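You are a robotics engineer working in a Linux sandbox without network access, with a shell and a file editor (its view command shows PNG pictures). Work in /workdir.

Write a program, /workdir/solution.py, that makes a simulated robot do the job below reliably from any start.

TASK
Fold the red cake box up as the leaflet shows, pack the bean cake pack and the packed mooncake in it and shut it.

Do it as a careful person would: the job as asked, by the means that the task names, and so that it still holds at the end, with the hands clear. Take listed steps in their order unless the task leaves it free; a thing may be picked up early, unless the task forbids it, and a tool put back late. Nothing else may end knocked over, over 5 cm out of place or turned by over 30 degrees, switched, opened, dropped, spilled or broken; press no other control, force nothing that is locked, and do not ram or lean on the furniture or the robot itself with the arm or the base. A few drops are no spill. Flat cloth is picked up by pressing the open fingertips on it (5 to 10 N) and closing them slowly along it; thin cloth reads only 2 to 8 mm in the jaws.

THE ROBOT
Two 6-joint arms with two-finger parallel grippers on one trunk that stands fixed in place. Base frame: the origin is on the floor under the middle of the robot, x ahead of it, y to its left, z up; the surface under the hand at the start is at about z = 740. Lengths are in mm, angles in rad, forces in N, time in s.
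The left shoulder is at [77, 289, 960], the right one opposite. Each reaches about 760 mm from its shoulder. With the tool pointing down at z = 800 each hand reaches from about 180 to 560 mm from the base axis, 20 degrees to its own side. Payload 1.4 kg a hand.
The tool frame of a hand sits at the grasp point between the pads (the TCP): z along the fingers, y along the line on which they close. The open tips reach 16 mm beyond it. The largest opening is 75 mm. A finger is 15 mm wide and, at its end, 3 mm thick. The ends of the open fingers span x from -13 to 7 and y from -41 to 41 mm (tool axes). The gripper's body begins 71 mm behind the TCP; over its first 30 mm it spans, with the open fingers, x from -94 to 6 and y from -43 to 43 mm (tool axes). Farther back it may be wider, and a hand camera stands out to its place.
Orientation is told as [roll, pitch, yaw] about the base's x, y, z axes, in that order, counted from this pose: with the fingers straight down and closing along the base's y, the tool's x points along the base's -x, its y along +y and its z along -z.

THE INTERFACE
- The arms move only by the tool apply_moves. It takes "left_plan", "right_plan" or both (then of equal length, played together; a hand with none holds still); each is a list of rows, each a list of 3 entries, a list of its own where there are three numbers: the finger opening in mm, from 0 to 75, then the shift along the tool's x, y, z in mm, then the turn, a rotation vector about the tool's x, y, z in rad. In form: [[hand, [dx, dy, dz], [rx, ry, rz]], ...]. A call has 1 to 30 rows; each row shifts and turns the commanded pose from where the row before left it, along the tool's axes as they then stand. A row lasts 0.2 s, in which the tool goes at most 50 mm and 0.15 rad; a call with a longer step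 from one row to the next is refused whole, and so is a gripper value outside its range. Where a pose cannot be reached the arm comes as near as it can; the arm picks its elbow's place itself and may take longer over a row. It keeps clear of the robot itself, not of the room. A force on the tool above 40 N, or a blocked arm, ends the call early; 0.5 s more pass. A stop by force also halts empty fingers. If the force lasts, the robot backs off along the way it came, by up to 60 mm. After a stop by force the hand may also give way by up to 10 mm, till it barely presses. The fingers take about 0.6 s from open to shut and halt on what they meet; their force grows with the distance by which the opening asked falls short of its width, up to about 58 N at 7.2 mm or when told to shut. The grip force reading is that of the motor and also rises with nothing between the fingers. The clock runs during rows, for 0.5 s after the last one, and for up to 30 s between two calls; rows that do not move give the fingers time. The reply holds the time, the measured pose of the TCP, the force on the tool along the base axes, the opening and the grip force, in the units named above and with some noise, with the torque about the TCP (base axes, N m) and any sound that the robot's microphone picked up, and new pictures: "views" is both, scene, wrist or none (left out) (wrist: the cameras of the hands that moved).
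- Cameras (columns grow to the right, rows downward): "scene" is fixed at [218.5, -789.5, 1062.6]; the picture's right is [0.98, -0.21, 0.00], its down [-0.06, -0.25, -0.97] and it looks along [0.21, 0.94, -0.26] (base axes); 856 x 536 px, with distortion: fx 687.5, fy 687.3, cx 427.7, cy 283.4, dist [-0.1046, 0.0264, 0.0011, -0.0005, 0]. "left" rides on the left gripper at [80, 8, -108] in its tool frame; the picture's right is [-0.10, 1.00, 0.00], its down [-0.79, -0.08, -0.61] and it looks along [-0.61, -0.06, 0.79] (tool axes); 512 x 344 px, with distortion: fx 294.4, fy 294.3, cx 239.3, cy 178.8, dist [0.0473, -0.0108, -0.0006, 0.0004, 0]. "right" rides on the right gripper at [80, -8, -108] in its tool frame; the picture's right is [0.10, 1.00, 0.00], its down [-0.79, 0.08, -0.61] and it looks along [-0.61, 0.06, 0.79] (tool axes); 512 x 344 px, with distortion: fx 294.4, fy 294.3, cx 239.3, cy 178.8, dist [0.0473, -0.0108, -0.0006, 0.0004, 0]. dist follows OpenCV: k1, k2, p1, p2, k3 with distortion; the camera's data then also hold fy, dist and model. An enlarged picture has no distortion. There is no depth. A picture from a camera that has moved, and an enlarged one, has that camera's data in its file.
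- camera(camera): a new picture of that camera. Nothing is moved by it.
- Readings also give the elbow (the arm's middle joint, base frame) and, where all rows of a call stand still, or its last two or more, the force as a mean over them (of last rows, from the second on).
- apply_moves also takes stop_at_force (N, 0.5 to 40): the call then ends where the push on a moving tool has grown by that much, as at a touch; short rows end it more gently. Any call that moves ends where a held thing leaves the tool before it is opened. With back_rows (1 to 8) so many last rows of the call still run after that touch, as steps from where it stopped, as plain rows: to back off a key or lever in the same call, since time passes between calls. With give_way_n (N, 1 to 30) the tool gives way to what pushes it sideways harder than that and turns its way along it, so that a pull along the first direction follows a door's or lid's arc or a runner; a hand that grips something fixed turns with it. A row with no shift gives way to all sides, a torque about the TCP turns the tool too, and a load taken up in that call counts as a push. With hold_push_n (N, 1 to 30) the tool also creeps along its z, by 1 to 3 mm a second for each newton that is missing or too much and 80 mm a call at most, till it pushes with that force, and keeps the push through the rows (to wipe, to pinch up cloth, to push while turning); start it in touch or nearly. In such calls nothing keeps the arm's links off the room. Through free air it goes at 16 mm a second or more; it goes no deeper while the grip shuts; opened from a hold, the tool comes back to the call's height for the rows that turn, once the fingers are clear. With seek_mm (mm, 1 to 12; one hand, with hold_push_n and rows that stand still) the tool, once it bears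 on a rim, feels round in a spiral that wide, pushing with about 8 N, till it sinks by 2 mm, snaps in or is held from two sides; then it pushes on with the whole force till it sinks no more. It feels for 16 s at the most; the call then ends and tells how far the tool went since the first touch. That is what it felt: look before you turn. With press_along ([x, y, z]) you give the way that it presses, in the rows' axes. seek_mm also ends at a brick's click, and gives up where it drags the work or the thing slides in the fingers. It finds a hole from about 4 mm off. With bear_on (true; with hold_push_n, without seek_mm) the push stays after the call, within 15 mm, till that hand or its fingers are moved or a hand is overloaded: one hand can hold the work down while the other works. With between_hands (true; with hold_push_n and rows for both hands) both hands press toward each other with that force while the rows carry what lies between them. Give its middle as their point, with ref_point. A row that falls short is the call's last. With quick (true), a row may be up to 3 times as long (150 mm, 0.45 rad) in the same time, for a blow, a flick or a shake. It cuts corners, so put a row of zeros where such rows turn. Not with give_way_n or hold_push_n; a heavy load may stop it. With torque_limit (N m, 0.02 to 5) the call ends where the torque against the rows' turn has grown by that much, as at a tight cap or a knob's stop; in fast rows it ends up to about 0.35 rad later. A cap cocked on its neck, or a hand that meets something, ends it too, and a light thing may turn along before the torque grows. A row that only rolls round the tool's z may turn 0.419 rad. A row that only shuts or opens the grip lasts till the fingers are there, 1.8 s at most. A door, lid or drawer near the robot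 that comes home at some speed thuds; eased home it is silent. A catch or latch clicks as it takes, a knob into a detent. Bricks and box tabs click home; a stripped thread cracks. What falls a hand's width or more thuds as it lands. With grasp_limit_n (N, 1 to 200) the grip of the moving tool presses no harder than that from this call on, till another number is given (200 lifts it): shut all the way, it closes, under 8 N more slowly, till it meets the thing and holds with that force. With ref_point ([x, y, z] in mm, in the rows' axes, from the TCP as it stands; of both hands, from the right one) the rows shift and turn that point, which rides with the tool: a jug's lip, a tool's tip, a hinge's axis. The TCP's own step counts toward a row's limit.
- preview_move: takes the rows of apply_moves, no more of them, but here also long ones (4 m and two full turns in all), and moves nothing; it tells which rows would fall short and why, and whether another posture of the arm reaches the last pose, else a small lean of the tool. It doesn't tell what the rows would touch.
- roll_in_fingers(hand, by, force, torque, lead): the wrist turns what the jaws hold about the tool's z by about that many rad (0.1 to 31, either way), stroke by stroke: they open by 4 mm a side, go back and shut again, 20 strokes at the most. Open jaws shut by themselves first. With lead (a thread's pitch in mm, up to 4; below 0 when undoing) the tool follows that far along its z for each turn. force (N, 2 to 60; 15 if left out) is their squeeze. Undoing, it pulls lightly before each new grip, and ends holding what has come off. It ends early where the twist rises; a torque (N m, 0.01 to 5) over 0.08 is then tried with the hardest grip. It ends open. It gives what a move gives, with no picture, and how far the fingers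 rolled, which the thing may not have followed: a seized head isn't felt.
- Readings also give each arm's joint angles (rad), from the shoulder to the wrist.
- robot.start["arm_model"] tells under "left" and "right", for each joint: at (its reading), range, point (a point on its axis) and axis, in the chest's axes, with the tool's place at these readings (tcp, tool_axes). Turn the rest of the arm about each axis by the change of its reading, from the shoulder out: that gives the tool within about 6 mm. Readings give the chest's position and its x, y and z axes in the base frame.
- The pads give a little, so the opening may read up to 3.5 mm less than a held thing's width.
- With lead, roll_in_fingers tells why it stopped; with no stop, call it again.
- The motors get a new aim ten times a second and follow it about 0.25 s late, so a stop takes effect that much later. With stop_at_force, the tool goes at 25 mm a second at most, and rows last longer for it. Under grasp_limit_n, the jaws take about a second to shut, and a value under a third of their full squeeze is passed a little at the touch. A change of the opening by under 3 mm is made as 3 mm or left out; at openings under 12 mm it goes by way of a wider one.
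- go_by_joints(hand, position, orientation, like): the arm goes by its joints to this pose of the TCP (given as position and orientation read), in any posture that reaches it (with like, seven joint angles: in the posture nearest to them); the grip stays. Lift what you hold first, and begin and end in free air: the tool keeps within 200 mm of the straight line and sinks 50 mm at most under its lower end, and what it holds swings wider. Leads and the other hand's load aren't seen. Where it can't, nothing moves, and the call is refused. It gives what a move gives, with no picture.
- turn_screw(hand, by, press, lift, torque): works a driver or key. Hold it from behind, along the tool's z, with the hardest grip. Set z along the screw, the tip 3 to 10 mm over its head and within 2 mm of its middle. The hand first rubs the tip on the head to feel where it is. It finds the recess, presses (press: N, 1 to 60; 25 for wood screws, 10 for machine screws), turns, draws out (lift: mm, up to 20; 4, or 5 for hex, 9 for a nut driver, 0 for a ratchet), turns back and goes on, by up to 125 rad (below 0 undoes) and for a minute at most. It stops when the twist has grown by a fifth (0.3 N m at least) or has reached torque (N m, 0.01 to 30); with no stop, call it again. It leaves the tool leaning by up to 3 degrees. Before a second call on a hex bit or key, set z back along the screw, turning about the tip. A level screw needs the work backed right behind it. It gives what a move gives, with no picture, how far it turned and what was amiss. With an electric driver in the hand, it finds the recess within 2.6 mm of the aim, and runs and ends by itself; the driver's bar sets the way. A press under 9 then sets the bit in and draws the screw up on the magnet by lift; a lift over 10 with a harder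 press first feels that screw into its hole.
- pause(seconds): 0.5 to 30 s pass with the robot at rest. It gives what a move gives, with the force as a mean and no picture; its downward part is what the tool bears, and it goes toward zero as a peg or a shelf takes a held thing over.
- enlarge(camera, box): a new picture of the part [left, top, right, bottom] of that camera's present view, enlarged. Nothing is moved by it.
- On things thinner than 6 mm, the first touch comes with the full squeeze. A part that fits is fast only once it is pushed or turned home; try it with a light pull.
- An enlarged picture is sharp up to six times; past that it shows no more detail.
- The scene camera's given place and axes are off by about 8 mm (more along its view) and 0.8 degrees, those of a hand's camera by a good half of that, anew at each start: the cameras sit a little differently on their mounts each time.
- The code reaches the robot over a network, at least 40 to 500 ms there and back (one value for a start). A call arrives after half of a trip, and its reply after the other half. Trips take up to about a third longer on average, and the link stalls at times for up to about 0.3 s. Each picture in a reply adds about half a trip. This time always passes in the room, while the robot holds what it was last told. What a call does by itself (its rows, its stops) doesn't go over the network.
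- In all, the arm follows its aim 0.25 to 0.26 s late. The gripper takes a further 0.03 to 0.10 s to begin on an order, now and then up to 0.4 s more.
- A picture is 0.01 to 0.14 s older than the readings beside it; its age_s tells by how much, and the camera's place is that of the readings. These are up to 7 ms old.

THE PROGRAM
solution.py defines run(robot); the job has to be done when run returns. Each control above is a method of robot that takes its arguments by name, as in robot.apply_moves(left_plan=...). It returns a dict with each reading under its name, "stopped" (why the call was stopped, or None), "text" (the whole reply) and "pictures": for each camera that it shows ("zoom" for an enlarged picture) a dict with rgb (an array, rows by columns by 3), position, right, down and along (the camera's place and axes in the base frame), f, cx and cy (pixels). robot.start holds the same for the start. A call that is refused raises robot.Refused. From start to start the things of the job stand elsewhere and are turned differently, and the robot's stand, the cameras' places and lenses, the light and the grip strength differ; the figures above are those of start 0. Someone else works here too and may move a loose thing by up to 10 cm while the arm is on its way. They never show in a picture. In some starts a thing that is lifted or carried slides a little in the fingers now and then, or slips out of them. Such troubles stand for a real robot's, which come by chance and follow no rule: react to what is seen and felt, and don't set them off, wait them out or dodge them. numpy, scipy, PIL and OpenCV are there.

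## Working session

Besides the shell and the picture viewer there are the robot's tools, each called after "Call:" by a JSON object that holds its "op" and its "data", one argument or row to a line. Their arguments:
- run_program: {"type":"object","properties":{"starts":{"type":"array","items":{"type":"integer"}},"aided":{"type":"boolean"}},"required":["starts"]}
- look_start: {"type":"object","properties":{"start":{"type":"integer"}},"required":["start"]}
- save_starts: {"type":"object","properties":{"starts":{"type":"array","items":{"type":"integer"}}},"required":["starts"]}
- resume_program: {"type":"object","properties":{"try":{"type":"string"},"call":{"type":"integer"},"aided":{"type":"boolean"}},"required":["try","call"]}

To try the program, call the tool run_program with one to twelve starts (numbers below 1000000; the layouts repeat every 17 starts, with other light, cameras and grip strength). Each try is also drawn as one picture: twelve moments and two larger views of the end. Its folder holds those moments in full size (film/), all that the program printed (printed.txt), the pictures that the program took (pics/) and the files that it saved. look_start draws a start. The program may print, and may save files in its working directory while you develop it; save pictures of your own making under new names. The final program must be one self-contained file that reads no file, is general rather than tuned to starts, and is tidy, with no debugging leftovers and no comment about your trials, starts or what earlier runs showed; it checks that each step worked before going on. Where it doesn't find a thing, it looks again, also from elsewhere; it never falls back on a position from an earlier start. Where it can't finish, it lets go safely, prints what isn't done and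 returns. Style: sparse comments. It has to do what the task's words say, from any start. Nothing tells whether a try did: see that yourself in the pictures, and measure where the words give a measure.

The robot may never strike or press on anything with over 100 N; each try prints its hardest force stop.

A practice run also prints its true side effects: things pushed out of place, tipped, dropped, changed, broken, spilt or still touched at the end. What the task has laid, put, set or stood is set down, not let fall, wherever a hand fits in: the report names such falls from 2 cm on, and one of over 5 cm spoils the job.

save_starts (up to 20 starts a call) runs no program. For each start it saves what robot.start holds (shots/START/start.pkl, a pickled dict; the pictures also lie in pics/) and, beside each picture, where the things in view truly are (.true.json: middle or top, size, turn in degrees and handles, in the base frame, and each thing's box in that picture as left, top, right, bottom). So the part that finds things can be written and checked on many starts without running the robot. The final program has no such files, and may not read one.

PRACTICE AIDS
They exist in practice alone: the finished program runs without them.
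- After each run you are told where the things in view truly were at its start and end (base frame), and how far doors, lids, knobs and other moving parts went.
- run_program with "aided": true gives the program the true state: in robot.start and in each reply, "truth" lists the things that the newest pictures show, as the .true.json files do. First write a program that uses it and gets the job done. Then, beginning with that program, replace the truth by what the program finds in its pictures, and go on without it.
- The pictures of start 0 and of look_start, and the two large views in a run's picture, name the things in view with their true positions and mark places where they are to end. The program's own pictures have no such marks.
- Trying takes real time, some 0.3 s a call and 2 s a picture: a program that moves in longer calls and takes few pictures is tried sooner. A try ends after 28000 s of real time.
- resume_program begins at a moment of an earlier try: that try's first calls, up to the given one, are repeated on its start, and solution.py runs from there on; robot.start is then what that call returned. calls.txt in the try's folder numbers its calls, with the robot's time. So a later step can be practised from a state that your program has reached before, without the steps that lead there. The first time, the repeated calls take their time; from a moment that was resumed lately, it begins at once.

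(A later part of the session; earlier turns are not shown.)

```bash
cd /workdir; ls; ls dev; cat solution.py; tail -45 runs/072_start1/calls.txt
```

```text
dev
pics
runs
shots
solution.py
start0
__pycache__
base0.py
base1.py
base2.py
boxm.py
cam0.py
crop.py
exp_lid.py
exp_lift.py
exp_main.py
fit_outline.py
kin.py
mock.py
orient.py
sheet.py
st_a1.pkl
st_a2.pkl
st_b1.pkl
st_b2.pkl
st_b3.pkl
st_b4.pkl
st_b5.pkl
st_b6.pkl
st_b7.pkl
st_b8.pkl
st_c10.pkl
st_c11.pkl
st_c12.pkl
st_c13.pkl
st_c14.pkl
st_c15.pkl
st_c16.pkl
st_c17.pkl
st_c17b.pkl
st_c18.pkl
st_c19.pkl
st_c20.pkl
st_c21.pkl
st_c5.pkl
st_c6.pkl
st_c7.pkl
st_c8.pkl
st_c9.pkl
st_c9b.pkl
st_d0.pkl
st_d3.pkl
st_e1.pkl
steps.py
steps_old.py
import sys; sys.path.insert(0,'/workdir/dev')
from steps import *
def run(robot):
    b=Bot(robot,'c19');b.show='lid lwing rwing tuck'.split();b.off['right']=np.array([0,-9,-6.])
    wing(b,-1);b.save('c20')
    release(b,1);b.go(left=[(pose(-30,200,150,0,-10,-30),None,0)],right=[pose(-50,-130,150,45,-20,0),hp(-1,-61,110,130,30)]);hold(b,-1);look(b)
    wing(b,1);b.save('c21')
    tuck(b,1);b.save('c22')
164 392.6 s apply_moves
165 394.4 s apply_moves
166 395.6 s apply_moves
167 398.6 s apply_moves
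168 399.9 s apply_moves
169 403.8 s apply_moves
170 407.2 s apply_moves
171 409.2 s apply_moves
172 411.1 s apply_moves
173 412.7 s apply_moves
174 413.1 s camera
175 415.4 s apply_moves
176 417.7 s apply_moves
177 419.1 s apply_moves
178 420.9 s apply_moves
179 422.5 s apply_moves
180 424.3 s apply_moves
181 425.5 s apply_moves
182 428.1 s apply_moves
183 429.4 s apply_moves
184 431.7 s apply_moves
185 435.9 s apply_moves
186 439.4 s apply_moves
187 441.6 s apply_moves
188 443.3 s apply_moves
189 443.6 s camera
190 447.7 s apply_moves
191 450.2 s apply_moves
192 451.9 s apply_moves
193 453.4 s apply_moves
194 453.6 s camera
195 456.5 s apply_moves
196 459.7 s apply_moves
197 462.4 s apply_moves
198 466.2 s apply_moves
199 469.5 s apply_moves
200 475.4 s apply_moves
201 477.9 s apply_moves
202 479.7 s apply_moves
203 481.2 s apply_moves
204 481.4 s camera
205 484.4 s apply_moves
206 487.5 s apply_moves
207 490.3 s apply_moves
208 494.0 s apply_moves
```

```bash
cd /workdir; cat dev/base2.py; cat dev/kin.py
```

```text
import numpy as np, pickle, re
from kin import *
from boxm import *
from PIL import Image
np.set_printoptions(precision=1,suppress=True,linewidth=200)
H=('left','right'); MOCK=False
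KP=np.array([80,80,80,10,10,10.])
UP=np.array([5,10,8,7,8,6])*1e-3; DN=np.array([5,16,6,10,7,7])*1e-3
TIP=np.array([-1.,0,16])
class Short(Exception): pass
def lerp(A,B,t): return T(A[:3,:3]@rv(t*logR(A[:3,:3].T@B[:3,:3])),A[:3,3]+t*(B[:3,3]-A[:3,3]))
def pose(x,y,z,yaw=0,pitch=0,roll=0):
    return T(rpy2R(np.radians([roll,pitch,yaw])),[x,y,z])
TT=T(np.eye(3),TIP); TTi=np.linalg.inv(TT)
class Bot:
    show=None
    """poses are those of the fingertip, in the frame s.B"""
    def __init__(s,robot,state=None):
        s.r=robot; s.last=robot.start; s.log=[]; s.n=0; s.ang={}; s.heard=[]; s.skip=set()
        if state:
            s.__dict__.update(pickle.load(open(f'/workdir/dev/st_{state}.pkl','rb'))); return
        s.K={h:Kin(robot.start,h) for h in H}
        s.B=np.eye(4); s.off={h:np.zeros(3) for h in H}
        s.cmd={h:s.meas(h) for h in H}; s.op={h:75 for h in H}
        s.qd={h:s.q(h) for h in H}; s.lead={h:np.zeros(6) for h in H}; s.F={h:np.zeros(3) for h in H}
    def save(s,name):
        if MOCK: return
        s.last={k:v for k,v in s.last.items() if k!='pictures'}
        pickle.dump({k:v for k,v in s.__dict__.items() if k not in('r','log')},open(f'/workdir/dev/st_{name}.pkl','wb')); print('saved',name,'call',s.n)
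    def meas(s,h): return T(rpy2R(s.last[h+'_orientation']),s.last[h+'_position'])
    def tobox(s,h,M):
        M=np.linalg.inv(s.B)@M@TT; M[:3,3]+=s.off[h]; return M
    def tip(s,h): return s.tobox(h,s.meas(h))
    def want(s,h): return s.tobox(h,s.K[h].fk(s.qd[h]))
    def q(s,h): return s.K[h].ik(s.meas(h),np.array(s.last[h+'_joint angles'])[IDX])[0]
    def felt(s,h):
        q=s.q(h);qc=s.K[h].ik(s.cmd[h],q)[0];J=s.K[h].fk(q,True)[1][:3]/1000
        w=1/(KP*(UP+DN)/2)
        return s.B[:3,:3].T@np.linalg.lstsq(J.T*w[:,None],w*KP*(qc-q),rcond=None)[0]
    def aim(s,h):
        """the commanded pose, as the motors' torque shows it"""
        q=s.q(h);J=s.K[h].fk(q,True)[1];w=np.r_[np.array(s.last[h+'_force'])/1000,s.last[h+'_wrist_torque']]
        return s.K[h].fk(q-J.T@w/KP)
    def run(s,paths,views=None,**kw):
        ends={}
        for h,P in paths.items():
            K=s.K[h];q=s.qd[h];E=[]
            for M,F,op,An in P:
                M=M.copy();M[:3,3]-=s.off[h]
                Fw=s.B[:3,:3]@F;N,J,_=K.fk(q,True);sp=J.T@np.r_[Fw,np.cross(N[:3,:3]@TIP,Fw)]/1000/KP
                lo=K.rng[:,0]+.05-np.minimum(sp,0);hi=K.rng[:,1]-.05-np.maximum(sp,0);lo[2]+=.45
                qn,e,dev=soft_ik(K,s.B@M,q,lo,hi)
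                if e>2 or dev>30: raise Short(f'{h} ik {e:.1f} {dev:.0f} {np.round(qn*100)} at {M[:3,3]}')
                if MOCK: MOCK(K,qn,op,s.B,An,h,dev)
                s.lead[h]=np.clip(s.lead[h]+3*(qn-q),-DN,UP);q=qn
                N,J,_=K.fk(q,True)
                tau=J.T@np.r_[Fw/1000,np.cross(N[:3,:3]@TIP,Fw)/1000]
                E.append((K.fk(q+s.lead[h]+tau/KP),float(op)))
            s.qd[h]=q;s.F[h]=np.array(F,float);s.op[h]=op;ends[h]=E
        while ends[h]:
            plans={}
            for g,E in ends.items():
                A=s.cmd[g];plans[g]=[]
                for C,op in E[:30]:
                    plans[g].append([op,(A[:3,:3].T@(C[:3,3]-A[:3,3])).tolist(),logR(A[:3,:3].T@C[:3,:3]).tolist()]);A=C
            k=dict(kw);n=len(plans[h])
            if views and len(ends[h])<=30: k['views']=views
            s.last=s.r.apply_moves(**{g+'_plan':p for g,p in plans.items()},**k); s.n+=1
            s.heard+=[l for l in s.last['text'].split('\n') if 'sound' in l or 'hear' in l or 'click' in l]
            bad=[f'{k}: {v}' for k,v in s.last.items() if 'out of reach' in k]+([s.last['stopped']] if s.last['stopped'] else [])
            if bad and 'held thing left' in bad[0]:
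                n=int(re.search(r'row (\d+)',bad[0])[1])-1;print('[let go in row',n+1,']',end=' ')
                for g in H:
                    E=ends.get(g) or [(s.cmd[g],float(s.op[g]))]*len(ends[h]);s.cmd[g]=s.meas(g)
                    ends[g]=[(lerp(s.cmd[g],E[n][0],t),E[n][1]) for t in(.25,.5,.75)]+E[n:] if g!=h else E
                E=ends[h];ends[h]=[(lerp(s.cmd[h],E[n][0],t),E[n][1]) for t in(.25,.5,.75)]+E[n:]
                continue
            for g in ends: s.cmd[g]=ends[g][n-1][0];ends[g]=ends[g][n:]
            s.log.append(({g:s.cmd[g].copy() for g in H},s.last))
            if bad: raise Short(bad)
        if MOCK:
            for h in H:
                M=s.K[h].fk(s.qd[h]);s.last={**s.last,h+'_position':M[:3,3].tolist(),h+'_orientation':R2rpy(M[:3,:3]).tolist()}
        return s.last
    def go(s,step=25,rstep=0.09,views=None,kw={},smooth=False,**ways):
        """ways: hand -> list of pose | (pose,F) | (pose,F,opening)"""
        W={}
        for h,L in ways.items():
            if not isinstance(L,list): L=[L]
            cur=(s.want(h),s.F[h],s.op[h],dict(s.ang));W[h]=[cur]
            for w in L:
                w=w if isinstance(w,tuple) else (w,)
                cur=(w[0] if w[0] is not None else cur[0],np.array(w[1],float) if len(w)>1 and w[1] is not None else np.zeros(3),w[2] if len(w)>2 and w[2] is not None else cur[2],{**cur[3],**w[3]} if len(w)>3 else cur[3]);W[h].append(cur)
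        m=max(len(w) for w in W.values());paths={h:[] for h in W}
        for h in W: W[h]+=[W[h][-1]]*(m-len(W[h]))
        for i in range(1,m):
            n=1
            for h in W:
                a,b=W[h][i-1],W[h][i]
                n=max(n,int(np.ceil(np.linalg.norm(a[0][:3,3]-b[0][:3,3])/step)),int(np.ceil(np.linalg.norm(logR(a[0][:3,:3].T@b[0][:3,:3]))/rstep)),int(np.ceil(np.linalg.norm(a[1]-b[1])/2)))
            for h in W:
                a,b=W[h][i-1],W[h][i]
                paths[h]+=[(lerp(a[0],b[0],t),a[1]+t*(b[1]-a[1]),a[2]+t*(b[2]-a[2]) if smooth else b[2],{k:a[3].get(k,0)+t*(v-a[3].get(k,0)) for k,v in b[3].items()}) for t in np.arange(1,n+1)/n]
        for h in W: s.ang.update({k:v for k,v in W[h][-1][3].items() if v!=W[h][0][3].get(k)})
        return s.run(paths,views,**kw)
    def truth(s,name):
        for t in s.last.get('truth',[]):
            if t['name']==name: return t
    def frame(s):
        t=s.truth('red cake box'); s.B=T(rv([0,0,np.radians(t['yaw']+90)]),t['centre'][:2]+[740])
    def tell(s,tag,*hands):
        A={TRUTH[t['name'][13:]]:t['now'] for t in s.last.get('truth',[]) if 'now' in t};A={k:v for k,v in A.items() if s.show is None or k in s.show or s.ang.update({k:v})}
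        if not MOCK: s.ang.update(A)
        t=s.truth('red cake box')
        print(s.n,tag,*[f'{h[0]}{s.tip(h)[:3,3].round()} F{s.felt(h)}' for h in hands],t and (*[round(x) for x in t['centre'][:2]],round(t['yaw']+90),t['tilt']),' '.join(f'{k}:{round(v)}' for k,v in sorted(A.items()) if abs(v)>=2),*s.heard); s.heard=[]
    def snap(s,name,box=None,cam='scene'):
        r=s.r.enlarge(camera=cam,box=box) if box else s.r.camera(camera=cam); s.n+=1
        s.last={**s.last,**r}
        Image.fromarray(r['pictures']['zoom' if box else cam]['rgb']).save(f's_{s.n:03d}_{name}.png')
import numpy as np
from scipy.optimize import lsq_linear
from scipy.spatial.transform import Rotation as Rot
R0=np.diag([-1.,1,-1])
IDX=[0,1,3,4,5,6]
def rpy2R(o): return Rot.from_euler('xyz',o).as_matrix()@R0
def R2rpy(R): return Rot.from_matrix(R@R0).as_euler('xyz')
def rv(v): return Rot.from_rotvec(v).as_matrix()
def logR(R): return Rot.from_matrix(R).as_rotvec()
def T(R,p):
    M=np.eye(4);M[:3,:3]=R;M[:3,3]=p;return M
def rod(a,t):
    K=np.array([[0,-a[2],a[1]],[a[2],0,-a[0]],[-a[1],a[0],0]])
    return np.eye(3)+np.sin(t)*K+(1-np.cos(t))*K@K
class Kin:
    def __init__(s,start,h):
        m=start['arm_model'][h]
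        C=np.array(start['chest axes']).T; c=np.array(start['chest position'])
        s.q0=np.array(m['at'])[IDX]; s.rng=np.array(m['range'])[IDX]
        s.pt=np.array(m['point'])[IDX]@C.T+c
        ax=np.array(m['axis'])[IDX]@C.T; s.ax=ax/np.linalg.norm(ax,axis=1)[:,None]
        s.T0=T(Rot.from_matrix(C@np.array(m['tool_axes']).T).as_matrix(),C@m['tcp']+c)
    def fk(s,q,jac=False):
        R=np.eye(3);p=np.zeros(3);A=[];P=[]
        for i in range(6):
            A.append(R@s.ax[i]);P.append(R@s.pt[i]+p)
            r=rod(s.ax[i],q[i]-s.q0[i])
            p=p+R@(s.pt[i]-r@s.pt[i]);R=R@r
        M=T(R,p)@s.T0
        if not jac: return M
        A=np.array(A);P=np.array(P)
        return M,np.vstack([np.cross(A,M[:3,3]-P).T,A.T]),P
    def ik(s,M,q,n=30):
        q=np.array(q,float)
        for _ in range(n):
            N,J,_p=s.fk(q,True)
            e=np.r_[M[:3,3]-N[:3,3],200*logR(M[:3,:3]@N[:3,:3].T)]
            if np.abs(e).max()<1e-3: break
            J[3:]*=200
            d=np.linalg.solve(J.T@J+4*np.eye(6),J.T@e)
            q+=d*min(1,0.4/np.abs(d).max())
        return q,np.linalg.norm(e)
TIP=np.array([-1.,0,16])
def soft_ik(K,M,q,lo,hi):
    """fingertip to M's place; the orientation gives way where a joint would pass lo or hi"""
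    q=np.clip(q,lo,hi)
    for _ in range(40):
        N,J,_p=K.fk(q,True);r=N[:3,:3]@TIP
        J=np.vstack([J[:3]+np.cross(J[3:].T,r).T,30*J[3:]])
        e=np.r_[M[:3,3]-N[:3,3]-r,30*logR(M[:3,:3]@N[:3,:3].T)]
        d=np.linalg.solve(J.T@J+np.eye(6),J.T@e)
        if (q+d<lo).any() or (q+d>hi).any(): d=lsq_linear(np.vstack([J,np.eye(6)]),np.r_[e,np.zeros(6)],(lo-q,hi-q),method='bvls').x
        d*=min(1,.3/max(np.abs(d).max(),1e-9))
        q=q+d
        if np.abs(d).max()<2e-5: break
    return q,np.linalg.norm(e[:3]),np.degrees(np.linalg.norm(e[3:])/30)
```

```bash
cd /workdir; cat dev/steps.py
```

```text
from base2 import *
import base2
UPV=np.array([0,0,1.])
HAND={1:'left',-1:'right'}
def cs(a): return np.cos(np.radians(a)),np.sin(np.radians(a))
def mp(s,u,v,z,yaw=0,pitch=0,roll=0): return pose(u,s*v,z,s*yaw,pitch,s*roll)
def mv(s,u,v,z): return np.array([u,s*v,z],float)
def sh(M,u=0,v=0,z=0): return T(np.eye(3),[u,v,z])@M
def work(b,h,L,N=12,k=.5,**kw):
    """h moves along L while the other hand holds the box down and pushes back"""
    g='left' if h=='right' else 'right';L=[w if isinstance(w,tuple) else (w,None) for w in L]
    b.go(**{h:L,g:[(None,-N*UPV-(0 if w[1] is None else k*np.array(w[1])*[1,1,0])) for w in L]},**kw)
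def look(b,tag='',mock=None):
    b.last={**b.last,**b.r.camera(camera='scene')};b.n+=1
    if base2.MOCK:
        if mock is not None: b.B=T(rv([0,0,np.radians(mock[2])]),[*mock[:2],740])
    else: b.frame()
    b.tell(tag)
def hp(s,u,v,z,lean=30,yaw=-90): return mp(s,u,v,z,yaw,-lean)
def press(b,h,M,N=12,views='scene',**o):
    b.go(**{h:[sh(M,z=5),(None,-N*UPV)]},step=12,views=views,**o)
def drag(b,x,y,yaw,v=125,N=8,u=0):
    G=np.linalg.inv(b.B)@T(rv([0,0,np.radians(yaw)]),[x,y,740]);P={s:hp(s,u,v,3,25,-75) for s in HAND}
    b.go(**{HAND[s]:[(sh(P[s],z=70),None,0),sh(P[s],z=20)] for s in HAND})
    W={}
    for s in HAND:
        d=(G@P[s])[:3,3]-P[s][:3,3];f=d/np.linalg.norm(d)*N*.55-N*UPV
        W[HAND[s]]=[P[s],(None,-N*UPV),(None,f)]+[(lerp(np.eye(4),G,t)@P[s],f) for t in(.33,.67,1)]+[(None,-N*UPV),None,sh(G@P[s],z=60)]
    b.go(**W,step=12);look(b,'dragged',(x,y,yaw))
def edge_lift(b,h,p,out,L,yaw,name,amax=50,fp=6,ft=2,lean=8,pitch=0,op=75,N=12):
    out=np.array([*out,0.]);P=np.array([*p,0.]);s=np.sign(out@[-np.sin(np.radians(yaw)),np.cos(np.radians(yaw)),0])
    O=T(np.eye(3),[0,-op/2*s,0]);Oi=np.linalg.inv(O);R=rod(np.cross(out,UPV),np.radians(-lean))@pose(0,0,0,yaw,pitch)[:3,:3]
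    def at(r,z): return T(R,P+r*out+z*UPV)@O
    def now(): q=(b.tip(h)@Oi)[:3,3]-P;return np.array([q@out,q[2]])
    b.go(**{h:[(at(10,50),None,op),at(9,12)]})
    b.go(**{h:[at(8,3),(at(8,0),-3*UPV)]},step=6);z0=now()[1];print(name,'down',now(),end=' ')
    work(b,h,[(at(-3,z0),-3*UPV-3*out),(None,-3*UPV-7*out)],N,step=4);r0,z1=now();print('edge',now(),end=' ')
    def arc(a,d=0):
        c,sn=cs(a);return at(r0-L+(L+d)*c,z1+(L+d)*sn),-fp*(c*out+sn*UPV)+min(a/19,1)*ft*(c*UPV-sn*out),None,{name:a}
    work(b,h,[arc(a) for a in np.linspace(0,amax,int(amax/6)+2)],N,step=8);b.tell('lifted',h)
    work(b,h,[arc(amax,5)[0],arc(amax,18)[0],(at(r0+12,z1+(L+18)*cs(amax)[1]),None,None,{name:amax*.4})],N,step=10)
def wing_lift(b):
    M=hp(-1,175,45,0,30,-55)
    b.go(left=(pose(198,110,70,0,-8),None,75),right=(sh(M,z=50),None,0));press(b,'right',M)
    edge_lift(b,'left',(198,133),(0,1),56,0,'lwing',pitch=-8,amax=55)
    b.go(right=[sh(M,z=8),sh(M,z=50)],left=(pose(198,170,70,10,-5,-30),None,0))
def lid_arc(a,r=135,v=55,F=1.2):
    c,s=cs(a);return pose(61.5+r*c,v,r*s,np.interp(a,[30,70],[18,0]),0,np.interp(a,[40,80,130,170],[-58,-45,-45,-30])),np.array([-s,0,c])*F,None,{'back':a+4}
def raise_lid(b,top=60):
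    M=hp(-1,0,35,0,32)
    W=lambda v,z,r=-58:pose(198,v,z,18,0,r)
    b.go(right=[sh(M,z=50)],left=[W(160,40),W(150,15)]);press(b,'right',M,left=[W(140,6),W(135,5)]);b.tell('ready','left')
    b.ang['lwing']=50
    work(b,'left',[(W(100,5),[0,-1,0]),(W(80,8),[0,-2,0]),(W(55,14),[0,-3,0])],k=1.3,step=8);b.tell('under','left')
    b.go(left=[lid_arc(a) for a in range(10,top+1,10)],step=12);b.tell('up','left')
    b.go(left=[lid_arc(a,F=0)[:3]+({'back':max(a+4,.47*top)},) for a in np.arange(top-15,14,-15)]+[lid_arc(15,v=160)[0]]);b.ang['lwing']=25;b.tell('rest')
    b.go(right=[sh(M,z=8),sh(M,z=60)])
def slide(b,x,y,N=8):
    M=hp(-1,0,0,3,32);d=1.35*(np.linalg.inv(b.B)@[x,y,740,1])[:3];f=d/np.linalg.norm(d)*N*.55-N*UPV;E=sh(M,*d)
    b.go(right=[sh(M,z=60),sh(M,z=20)],left=pose(110,200,110,10,0,-40))
    b.go(right=[M,(M,-N*UPV),(M,f),(E,f),(E,-N*UPV),E,sh(E,z=50)],step=12);look(b,'slid',(x,y,0))
def front_crease(b,top=60):
    M=hp(-1,-105,35,0,32);a0=b.ang['back']
    def arc(t,a,F=0,r=90,v=58):
        c,s=cs(t);c2,s2=cs(t+a)
        return pose(-61.5+123*c+r*c2,v,123*s+r*s2,np.interp(t+a,[45,90],[28,0]),0,np.interp(t+a,[50,90],[-60,-45])),np.array([-s2,0,c2])*F,None,{'back':180}
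    b.go(right=[sh(M,z=50)],left=[arc(0,a0-16,v=170)[0]]);press(b,'right',M,left=[arc(0,a0-16,v=100)[0],arc(0,a0-16)[0]])
    b.go(left=[arc(0,a0-4)[:3]]+[arc(t,a0+min(t,22)-4,1)[:3] for t in range(10,top+1,10)],step=15,views='scene');b.tell('tilted','left')
    b.go(left=[arc(t,a0-4)[:3] for t in np.arange(top-10,15,-10)],step=20);b.tell('back','left')
    b.go(right=[sh(M,z=5),sh(M,z=15),sh(M,z=30),sh(M,z=70)],left=[arc(12,a0-4)[0],arc(5,a0-6)[0],arc(0,a0-16)[0],arc(0,a0-16,v=170)[0]],step=15);b.ang['front']=27
def front_wall(b,v=45,top=152):
    M=hp(-1,18,55,0,33);a0=b.ang['front']
    def arc(a,F=2.5):
        c,s=cs(a);k=np.interp(a,[70,100],[20,0]);r=np.interp(a,[70,100],[68,52]);F*=a>a0+5
        return pose(-61.5-r*c-5*s,v,max(r*s-k,6)+1.5-4*min(c,0),-90,-25),np.array([s,0,c])*F,0,{'front':max(a,a0)}
    P=arc(a0)[0]
    b.go(left=[pose(0,190,120,-45,-15,-15),sh(P,-15,0,70)],right=sh(M,z=70));press(b,'right',M,14,left=[sh(P,-15),sh(P,-10)])
    work(b,'left',[arc(a) for a in np.arange(a0,91,10)],N=14,step=8);b.tell(90,'left')
    work(b,'left',[arc(a,3.5) for a in np.arange(100,141,10)],step=8);b.tell(140,'left')
    for F in (6,9,12,14,16,18):
        a=b.ang['front'] if not base2.MOCK else 132+F*1.4
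        if a>top-2: break
        work(b,'left',[arc(min(a+6,top+2),F)],N=10,step=4,k=0);b.tell(F,'left')
    work(b,'left',[arc(a,0)[:3]+({'front':max(a,90)},) for a in(140,125,110,95,80)]+[pose(-95,v,100,-90,-25)],step=12);b.tell('rest','left')
    b.go(right=[sh(M,z=6),sh(M,z=100)])
def back_wall(b,top=152):
    M=pose(-15,-125,0,0,0,38);a0=b.ang['back']
    def arc(a,F=1.1,v=60,r=162,G=0):
        c,s=cs(a);t=np.interp(r,[50,162],[1,0])
        return pose(61.5+r*c+4*t*s,v-10*t,r*s+t*(1.5-4*c),np.interp(a,[20,75],[35,0])-25*t,0,np.interp(a,[50,90],[-58,-45])+12*t),np.array([-s,0,c])*F-np.array([c,0,s])*G,None,{'back':min(max(a+4-4*t,a0),140+30*t)}
    b.go(right=[hp(-1,0,150,110),sh(M,z=90)],left=[pose(0,190,130,-45,-15,-15),pose(100,200,130,20,0,-40)])
    b.go(right=sh(M,z=30),left=arc(a0-12,0,170));press(b,'right',M,9);b.go(left=[arc(a0-12,0,v) for v in(100,60)])
    work(b,'left',[arc(a) for a in np.arange(a0,81,10)],N=9,step=15);b.tell(80,'left')
    work(b,'left',[arc(a) for a in np.arange(90,131,10)],N=9,step=15);b.tell(130,'left')
    work(b,'left',[arc(132,200/r,r=r,G=120/r) for r in(140,120,100)],N=9,step=10);b.tell('r100','left')
    work(b,'left',[arc(135,200/r,r=r,G=120/r) for r in(80,65,50)],N=9,step=8);b.tell('r55','left')
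    for F in (6,9,12,14,16,18):
        a=b.ang['back'] if not base2.MOCK else 132+F*1.4
        if a>top-2: break
        work(b,'left',[arc(min(a+6,top+2),F,r=50)],N=9,step=4,k=0);b.tell(F,'left')
    b.snap('back');a=b.ang['back']
    b.go(left=[arc(x,0,r=r)[:3]+({'back':max(88,x)},) for x,r in zip(np.linspace(a,80,8),np.linspace(50,150,8))]+[arc(70,0,170)[0]],step=20);b.tell('rest','left')
def ear(b,s,f,emax=160):
    """s: +1 left, -1 right; f: +1 back, -1 front"""
    h=HAND[s];n=h[0]+('be' if f>0 else 'fe');w='back' if f>0 else 'front';a=b.ang.get(w,88)-3;e0=b.ang.get(n,-25)
    def arc(e,d=5,F=0,r=45,dz=0,E=None):
        p=pt({w:a,n:e},n,f*(61.5+18),s*(85+r),-d);nn=frames({w:a,n:e})[n][:3,2]
        o=tab(e,[20,50,120,150],[(30,0,-58),(45,15,-45),(45,15,-45),(60,15,-45)] if f>0 else [(-115,-30,30),(-115,-30,30),(-105,-45,5),(-105,-45,0)])
        return mp(s,p[0],s*p[1],p[2]+dz,*o),nn*F,0,{n:max(e,e0) if E is None else E}
    b.go(**{h:[arc(e0,10,r=100,dz=70),arc(e0,18,r=90),arc(e0,18)]},views='scene')
    b.go(**{h:[arc(e,F=1.2) for e in np.linspace(e0,90,9)]},step=10);b.tell(n+' 90',h)
    b.go(**{h:[arc(e,F=1.5) for e in range(105,emax,15)]+[arc(emax,F=2.5)]},step=10);b.tell(n,h)
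    b.go(**{h:[arc(e,E=max(e,85)) for e in range(130,69,-15)]+[arc(70,25,E=85)[0],arc(70,50,dz=60)[0]]},step=15);b.tell('rest',h)
def side_pt(s,o,be,r,d=3,u=-22):
    n=HAND[s][0];A={n+'out':o,n+'top':be/2,n+'in':be/2}
    return pt(A,n+'in',u,s*(163.1+r),-d),frames(A)[n+'in'][:3,2],A
def side_lift(b,s):
    h=HAND[s];n=h[0]
    edge_lift(b,h,(-35,s*227.5),(0,s),68,0,n+'in',amax=65,ft=2.8,pitch=-6,N=8)
def side_roll(b,s,u=-22,pi=-18,R=19):
    h=HAND[s];n=h[0];g=HAND[-s]
    def at(o,t,i,r,roll,op=0,F=0,G=0,d=3):
        A={n+'out':o,n+'top':t,n+'in':i};f=frames(A)[n+'in'];p=pt(A,n+'in',u,s*(163.1+r),-(d if op==0 else 2))
        return T(rv([np.radians(-s*roll),0,0])@pose(0,0,0,0,pi)[:3,:3],p)@T(np.eye(3),[0,s*(op/2+min(op,1.5)),0]),f[:3,2]*F+f[:3,1]*s*G,op,A
    def W(L,tag,**k): work(b,h,L,N=8,k=.8,**k);b.tell(tag,h)
    b.go(**{h:[(mp(s,u,260,60,0,0,-30),None,0),mp(s,u,245,15,0,0,-50)]},views='scene')
    W([(mp(s,u,205,7,0,0,-50),None),at(0,12,30,28,52,F=1),at(15,15,38,25,50,F=2),at(30,16,36,22,47,10,F=2),at(45,14,33,R,42,35,F=2),at(60,13,33,R,38,52,F=2)],'60',step=10,smooth=True)
    W([at(75,14,33,R,35,52,F=2),at(90,17,38,R,32,52,F=3,G=1),at(90,42,48,R,28,52,F=8,G=1.5)],'flat',step=6)
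    W([at(90,70,50,R,22,52,F=8,G=5)],'t70',step=4,smooth=True)
    W([at(90,100,50,R+1,14,48,F=7,G=7)],'t100',step=4,smooth=True)
    W([at(90,95,55,36,4,46,F=3,G=4),at(90,88,60,50,-8,46,F=3,G=1)],'deep',step=5,smooth=True)
    W([at(90,80,75,50,-8,34,F=3,G=-2),at(90,75,90,50,-8,26,F=2,G=-3),at(90,72,105,50,-7,15,F=1,G=-3)],'shut',step=3,smooth=True);print(b.last[h+'_opening'],b.last[h+'_finger_force'])
    b.go(**{h:[(mp(s,u,85,24,0,pi),None,0)]+[(None,None,0)]*3},views='both');b.tell('pinch',h);print(b.last[h+'_opening'],b.last[h+'_finger_force'])
def tab(x,X,Y): return [np.interp(x,X,y) for y in np.array(Y,float).T]
def hold(b,s,v=46,N=8):
    h=HAND[s];M=hp(s,-61.5,v,38,35)
    b.go(**{h:[(sh(M,0,s*30,70),None,50),sh(M,0,s*18,34),M]},step=15)
    b.go(**{h:[(None,None,0)]*4});b.go(**{h:[(sh(M,z=-1),-N*UPV)]},views='scene');b.ang['front']=90;b.tell('held',h);print(b.last[h+'_opening'],b.last[h+'_finger_force'])
def nudge(b,s):
    h=HAND[s]
    def at(a,v=112,r=135): c,sn=cs(a);return mp(s,61.5+r*c+6,v,r*sn,20,0,-50)
    b.go(**{h:[mp(s,40,190,110,20,0,-45),at(62,175),at(62)]});b.go(**{h:[(at(80),None,None,{'back':84}),(at(97),[-.5,0,0],None,{'back':100})]},step=8);b.tell('nudge',h)
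    b.go(**{h:[(at(72),None,None,{'back':88}),at(72,175)]},step=12)
def side_seat(b,s,u=-22,pi=-18):
    h=HAND[s];P=b.tip(h)[:3,3];print('pinch at',P)
    b.go(**{h:[(None,None,0)]*3},kw=dict(grasp_limit_n=9));M=b.want(h)
    b.go(**{h:[(M,-10*UPV),(sh(M,z=-14),-18*UPV)]},step=4,views='wrist');b.tell('drag',h)
    b.go(**{h:[(sh(M,z=-10),None)]});b.go(**{h:[(None,None,24)]*3},kw=dict(grasp_limit_n=200))
    M=pose(u+12,P[1]-s*3,76,0,pi)
    b.go(**{h:[sh(M,-8,s*2,-20),sh(M,0,0,14),(None,None,0),(None,None,0),(None,None,0)]})
    b.go(**{h:[M,(M,-4*UPV)]},step=5,views='wrist');b.tell('on top',h)
    if b.tip(h)[2,3]>70: b.go(**{h:[(M,-16*UPV)]},views='wrist');b.tell('seated',h)
    b.go(**{h:[M,sh(M,0,s*10,40)]})
def release(b,s):
    h=HAND[s];M=b.want(h);b.go(**{h:[(None,None,30)]*3+[sh(M,0,s*35,50),sh(M,0,s*80,90)]})
def flatten(b):
    def at(w,l,d=5): return pose(*pt({'back':88,'lid':l,'lwing':w},'lwing',198,122,d),20,0,-50)
    b.go(left=[pose(0,190,150,20,0,-45),sh(at(22,-4),-20,50),at(22,-4,15)],views='scene')
    b.go(left=[(at(22,-4),[.5,0,0]),(at(0,-14),[2,0,0],None,{'lwing':0,'lid':-14}),(at(-25,-20),[2,-.5,0],None,{'lwing':-25,'lid':-20})],step=8,views='scene');b.tell('flat','left')
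    b.go(left=[(at(0,-8),None,None,{'lwing':0,'lid':-8}),at(10,-4,20),sh(at(10,-4,20),0,50)],step=15,views='scene');b.tell('rest')
def carry(b,s,x,y,yaw):
    h=HAND[s];G=np.linalg.inv(b.B)@T(rv([0,0,np.radians(yaw)]),[x,y,740]);M=b.want(h);Z=sh(M,z=1)
    b.go(**{h:[Z]+[lerp(np.eye(4),G,t)@Z for t in(.33,.67,1)]},step=15);look(b,'carried',(x,y,yaw))
def item(b,name):
    t=b.truth(name)
    if t is None: return None
    M=np.linalg.inv(b.B)@T(rv([0,0,np.radians(t['yaw'])]),t['centre']);return [round(float(x),1) for x in(M[0,3],M[1,3],np.degrees(np.arctan2(M[1,0],M[0,0])))]
def pack(b,name,at,w,sym,v,shove,lean=25):
    h='right'
    for back,z in((70,130),(50,70)):
        x,y,a=at;a=(a+sym/2-10)%sym-sym/2+10;d=np.array(cs(a))
        b.go(right=[(sh(pose(x,y,z,a,-5),*(-back*d)),None,75)],views='both');at=item(b,name) or at
    for i in range(3):
        x,y,a=at;a=(a+sym/2-10)%sym-sym/2+10
        P=sh(pose(x,y,0,a,-lean),*(5*np.array(cs(a))))
        b.go(right=[sh(P,z=60),sh(P,z=35)],views='both');at=item(b,name) or at;print('hover',at)
        if np.hypot(at[0]-x,at[1]-y)>5: continue
        b.go(right=[sh(P,z=12),(P,-2*UPV)],step=10,views='both');z0=b.tip(h)[2,3];at=item(b,name) or at;print('low',at)
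        if np.hypot(at[0]-x,at[1]-y)<10: break
        b.go(right=sh(P,z=60))
    b.go(right=[sh(P,z=z0+5)]*2)
    for i in range(4):
        o=b.last['right_opening'];b.go(right=[(None,None,0)]*3,kw=dict(grasp_limit_n=6));print(b.last['right_opening'],b.last['right_finger_force'],end=' | ')
        if o-b.last['right_opening']<.5: break
    print(z0,b.tip(h)[:3,3])
    Q=pose(9,v,z0+8,0,-lean)
    b.go(right=[sh(P,z=100),sh(Q,-25,z=100)],views='both');print(b.last['right_opening'],item(b,name))
    b.go(right=[sh(Q,-12,z=60),sh(Q,z=15),Q,(sh(Q,z=-3),-1.5*UPV)],step=10,views='both');b.tell('down',h);print(item(b,name));z1=b.tip(h)[2,3]
    Q=pose(9,v,z1+2,0,-lean);b.go(right=[Q]+[(None,None,w+9)]*4)
    if shove: Q=pose(9,v+shove,z1+13,0,-lean,17);b.go(right=[Q],step=5,rstep=.05)
    b.go(right=[Q@T(np.eye(3),[0,0,-40]),sh(Q@T(np.eye(3),[0,0,-40]),-15,z=70)],views='both',kw=dict(grasp_limit_n=200));print(item(b,name));look(b,'packed')
def wing(b,s,wmax=165,a=48):
    h=HAND[s];n=h[0]+'wing';w0=b.ang.get(n,0);l0=b.ang.get('lid',-8)
    def arc(w,d=4,F=0,r=37,dz=0,E=None):
        l=l0+np.interp(w,[0,20,90,160],[0,14,6,-12])*(F>0);A={'back':89,'lid':l,n:w}
        p=pt(A,n,129.6+a+12,s*(77+r),-d);nn=frames(A)[n][:3,2]
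        return mp(s,p[0],s*p[1],p[2]+dz,*tab(w,*WO)),nn*F,0,{n:max(w,w0) if E is None else E,'lid':l}
    b.go(**{h:[arc(w0,10,r=110,dz=30),arc(w0,20,r=90),arc(w0,20)]},views='scene')
    work(b,h,[arc(e,F=3) for e in np.linspace(w0,90,9)],N=8,step=10,views='scene');b.tell(n+' 90',h)
    work(b,h,[arc(e,F=3.5) for e in range(105,wmax,15)]+[arc(wmax,F=4.5)],N=8,step=10,views='scene');b.tell(n,h)
    b.go(**{h:[arc(e,E=max(e,85)) for e in range(130,69,-15)]+[arc(70,25,E=85)[0],arc(70,60,dz=20)[0]]},step=15,views='scene');b.tell('rest',h)
WO=([0,60,120,165],[(0,-15,-62),(10,-25,-65),(28,-40,-68),(38,-45,-68)])
def across(s,p,tilt,v,lean=0):
    """jaws along u; tilt: the wrist leans toward the front; lean: toward its own side"""
    return T(rv([0,np.radians(-tilt),0])@hp(s,0,0,0,lean)[:3,:3],[p[0],s*v,p[1]])
def tuck(b,s,v=36,d=24,lean=35):
    h=HAND[s];l0=b.ang.get('lid',-3)
    def at(l,t,op,dd=d,F=None,tilt=None,E=None):
        A={'back':89,'lid':l,'tuck':t};p=pt(A,'tuck',249.5+dd,0)
        return across(s,p[[0,2]],l+t if tilt is None else tilt,v,lean),F,op,E or A
    b.go(**{h:[(pose(20,s*170,280,-45*s,-10,0),None,70),at(l0,0,70,85,tilt=10),at(l0,0,70,tilt=5)]},step=20,views='both')
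    b.go(**{h:[(None,None,0)]*3},kw=dict(grasp_limit_n=200));b.tell('pinched',h);print(b.last[h+'_opening'])
    b.go(**{h:[at(-20,30,0),at(-22,55,0)]},views='scene');b.tell('55',h)
    b.go(**{h:[at(-22,80,0),at(-22,TM,0)]},views='both');b.tell('max',h)
    b.go(**{h:[at(-12,80,0),at(-5,60,0)]});b.go(**{h:[(None,None,30)]*2+[at(-5,58,30,85)]},views='scene');b.tell('rest',h)
TM=108
```

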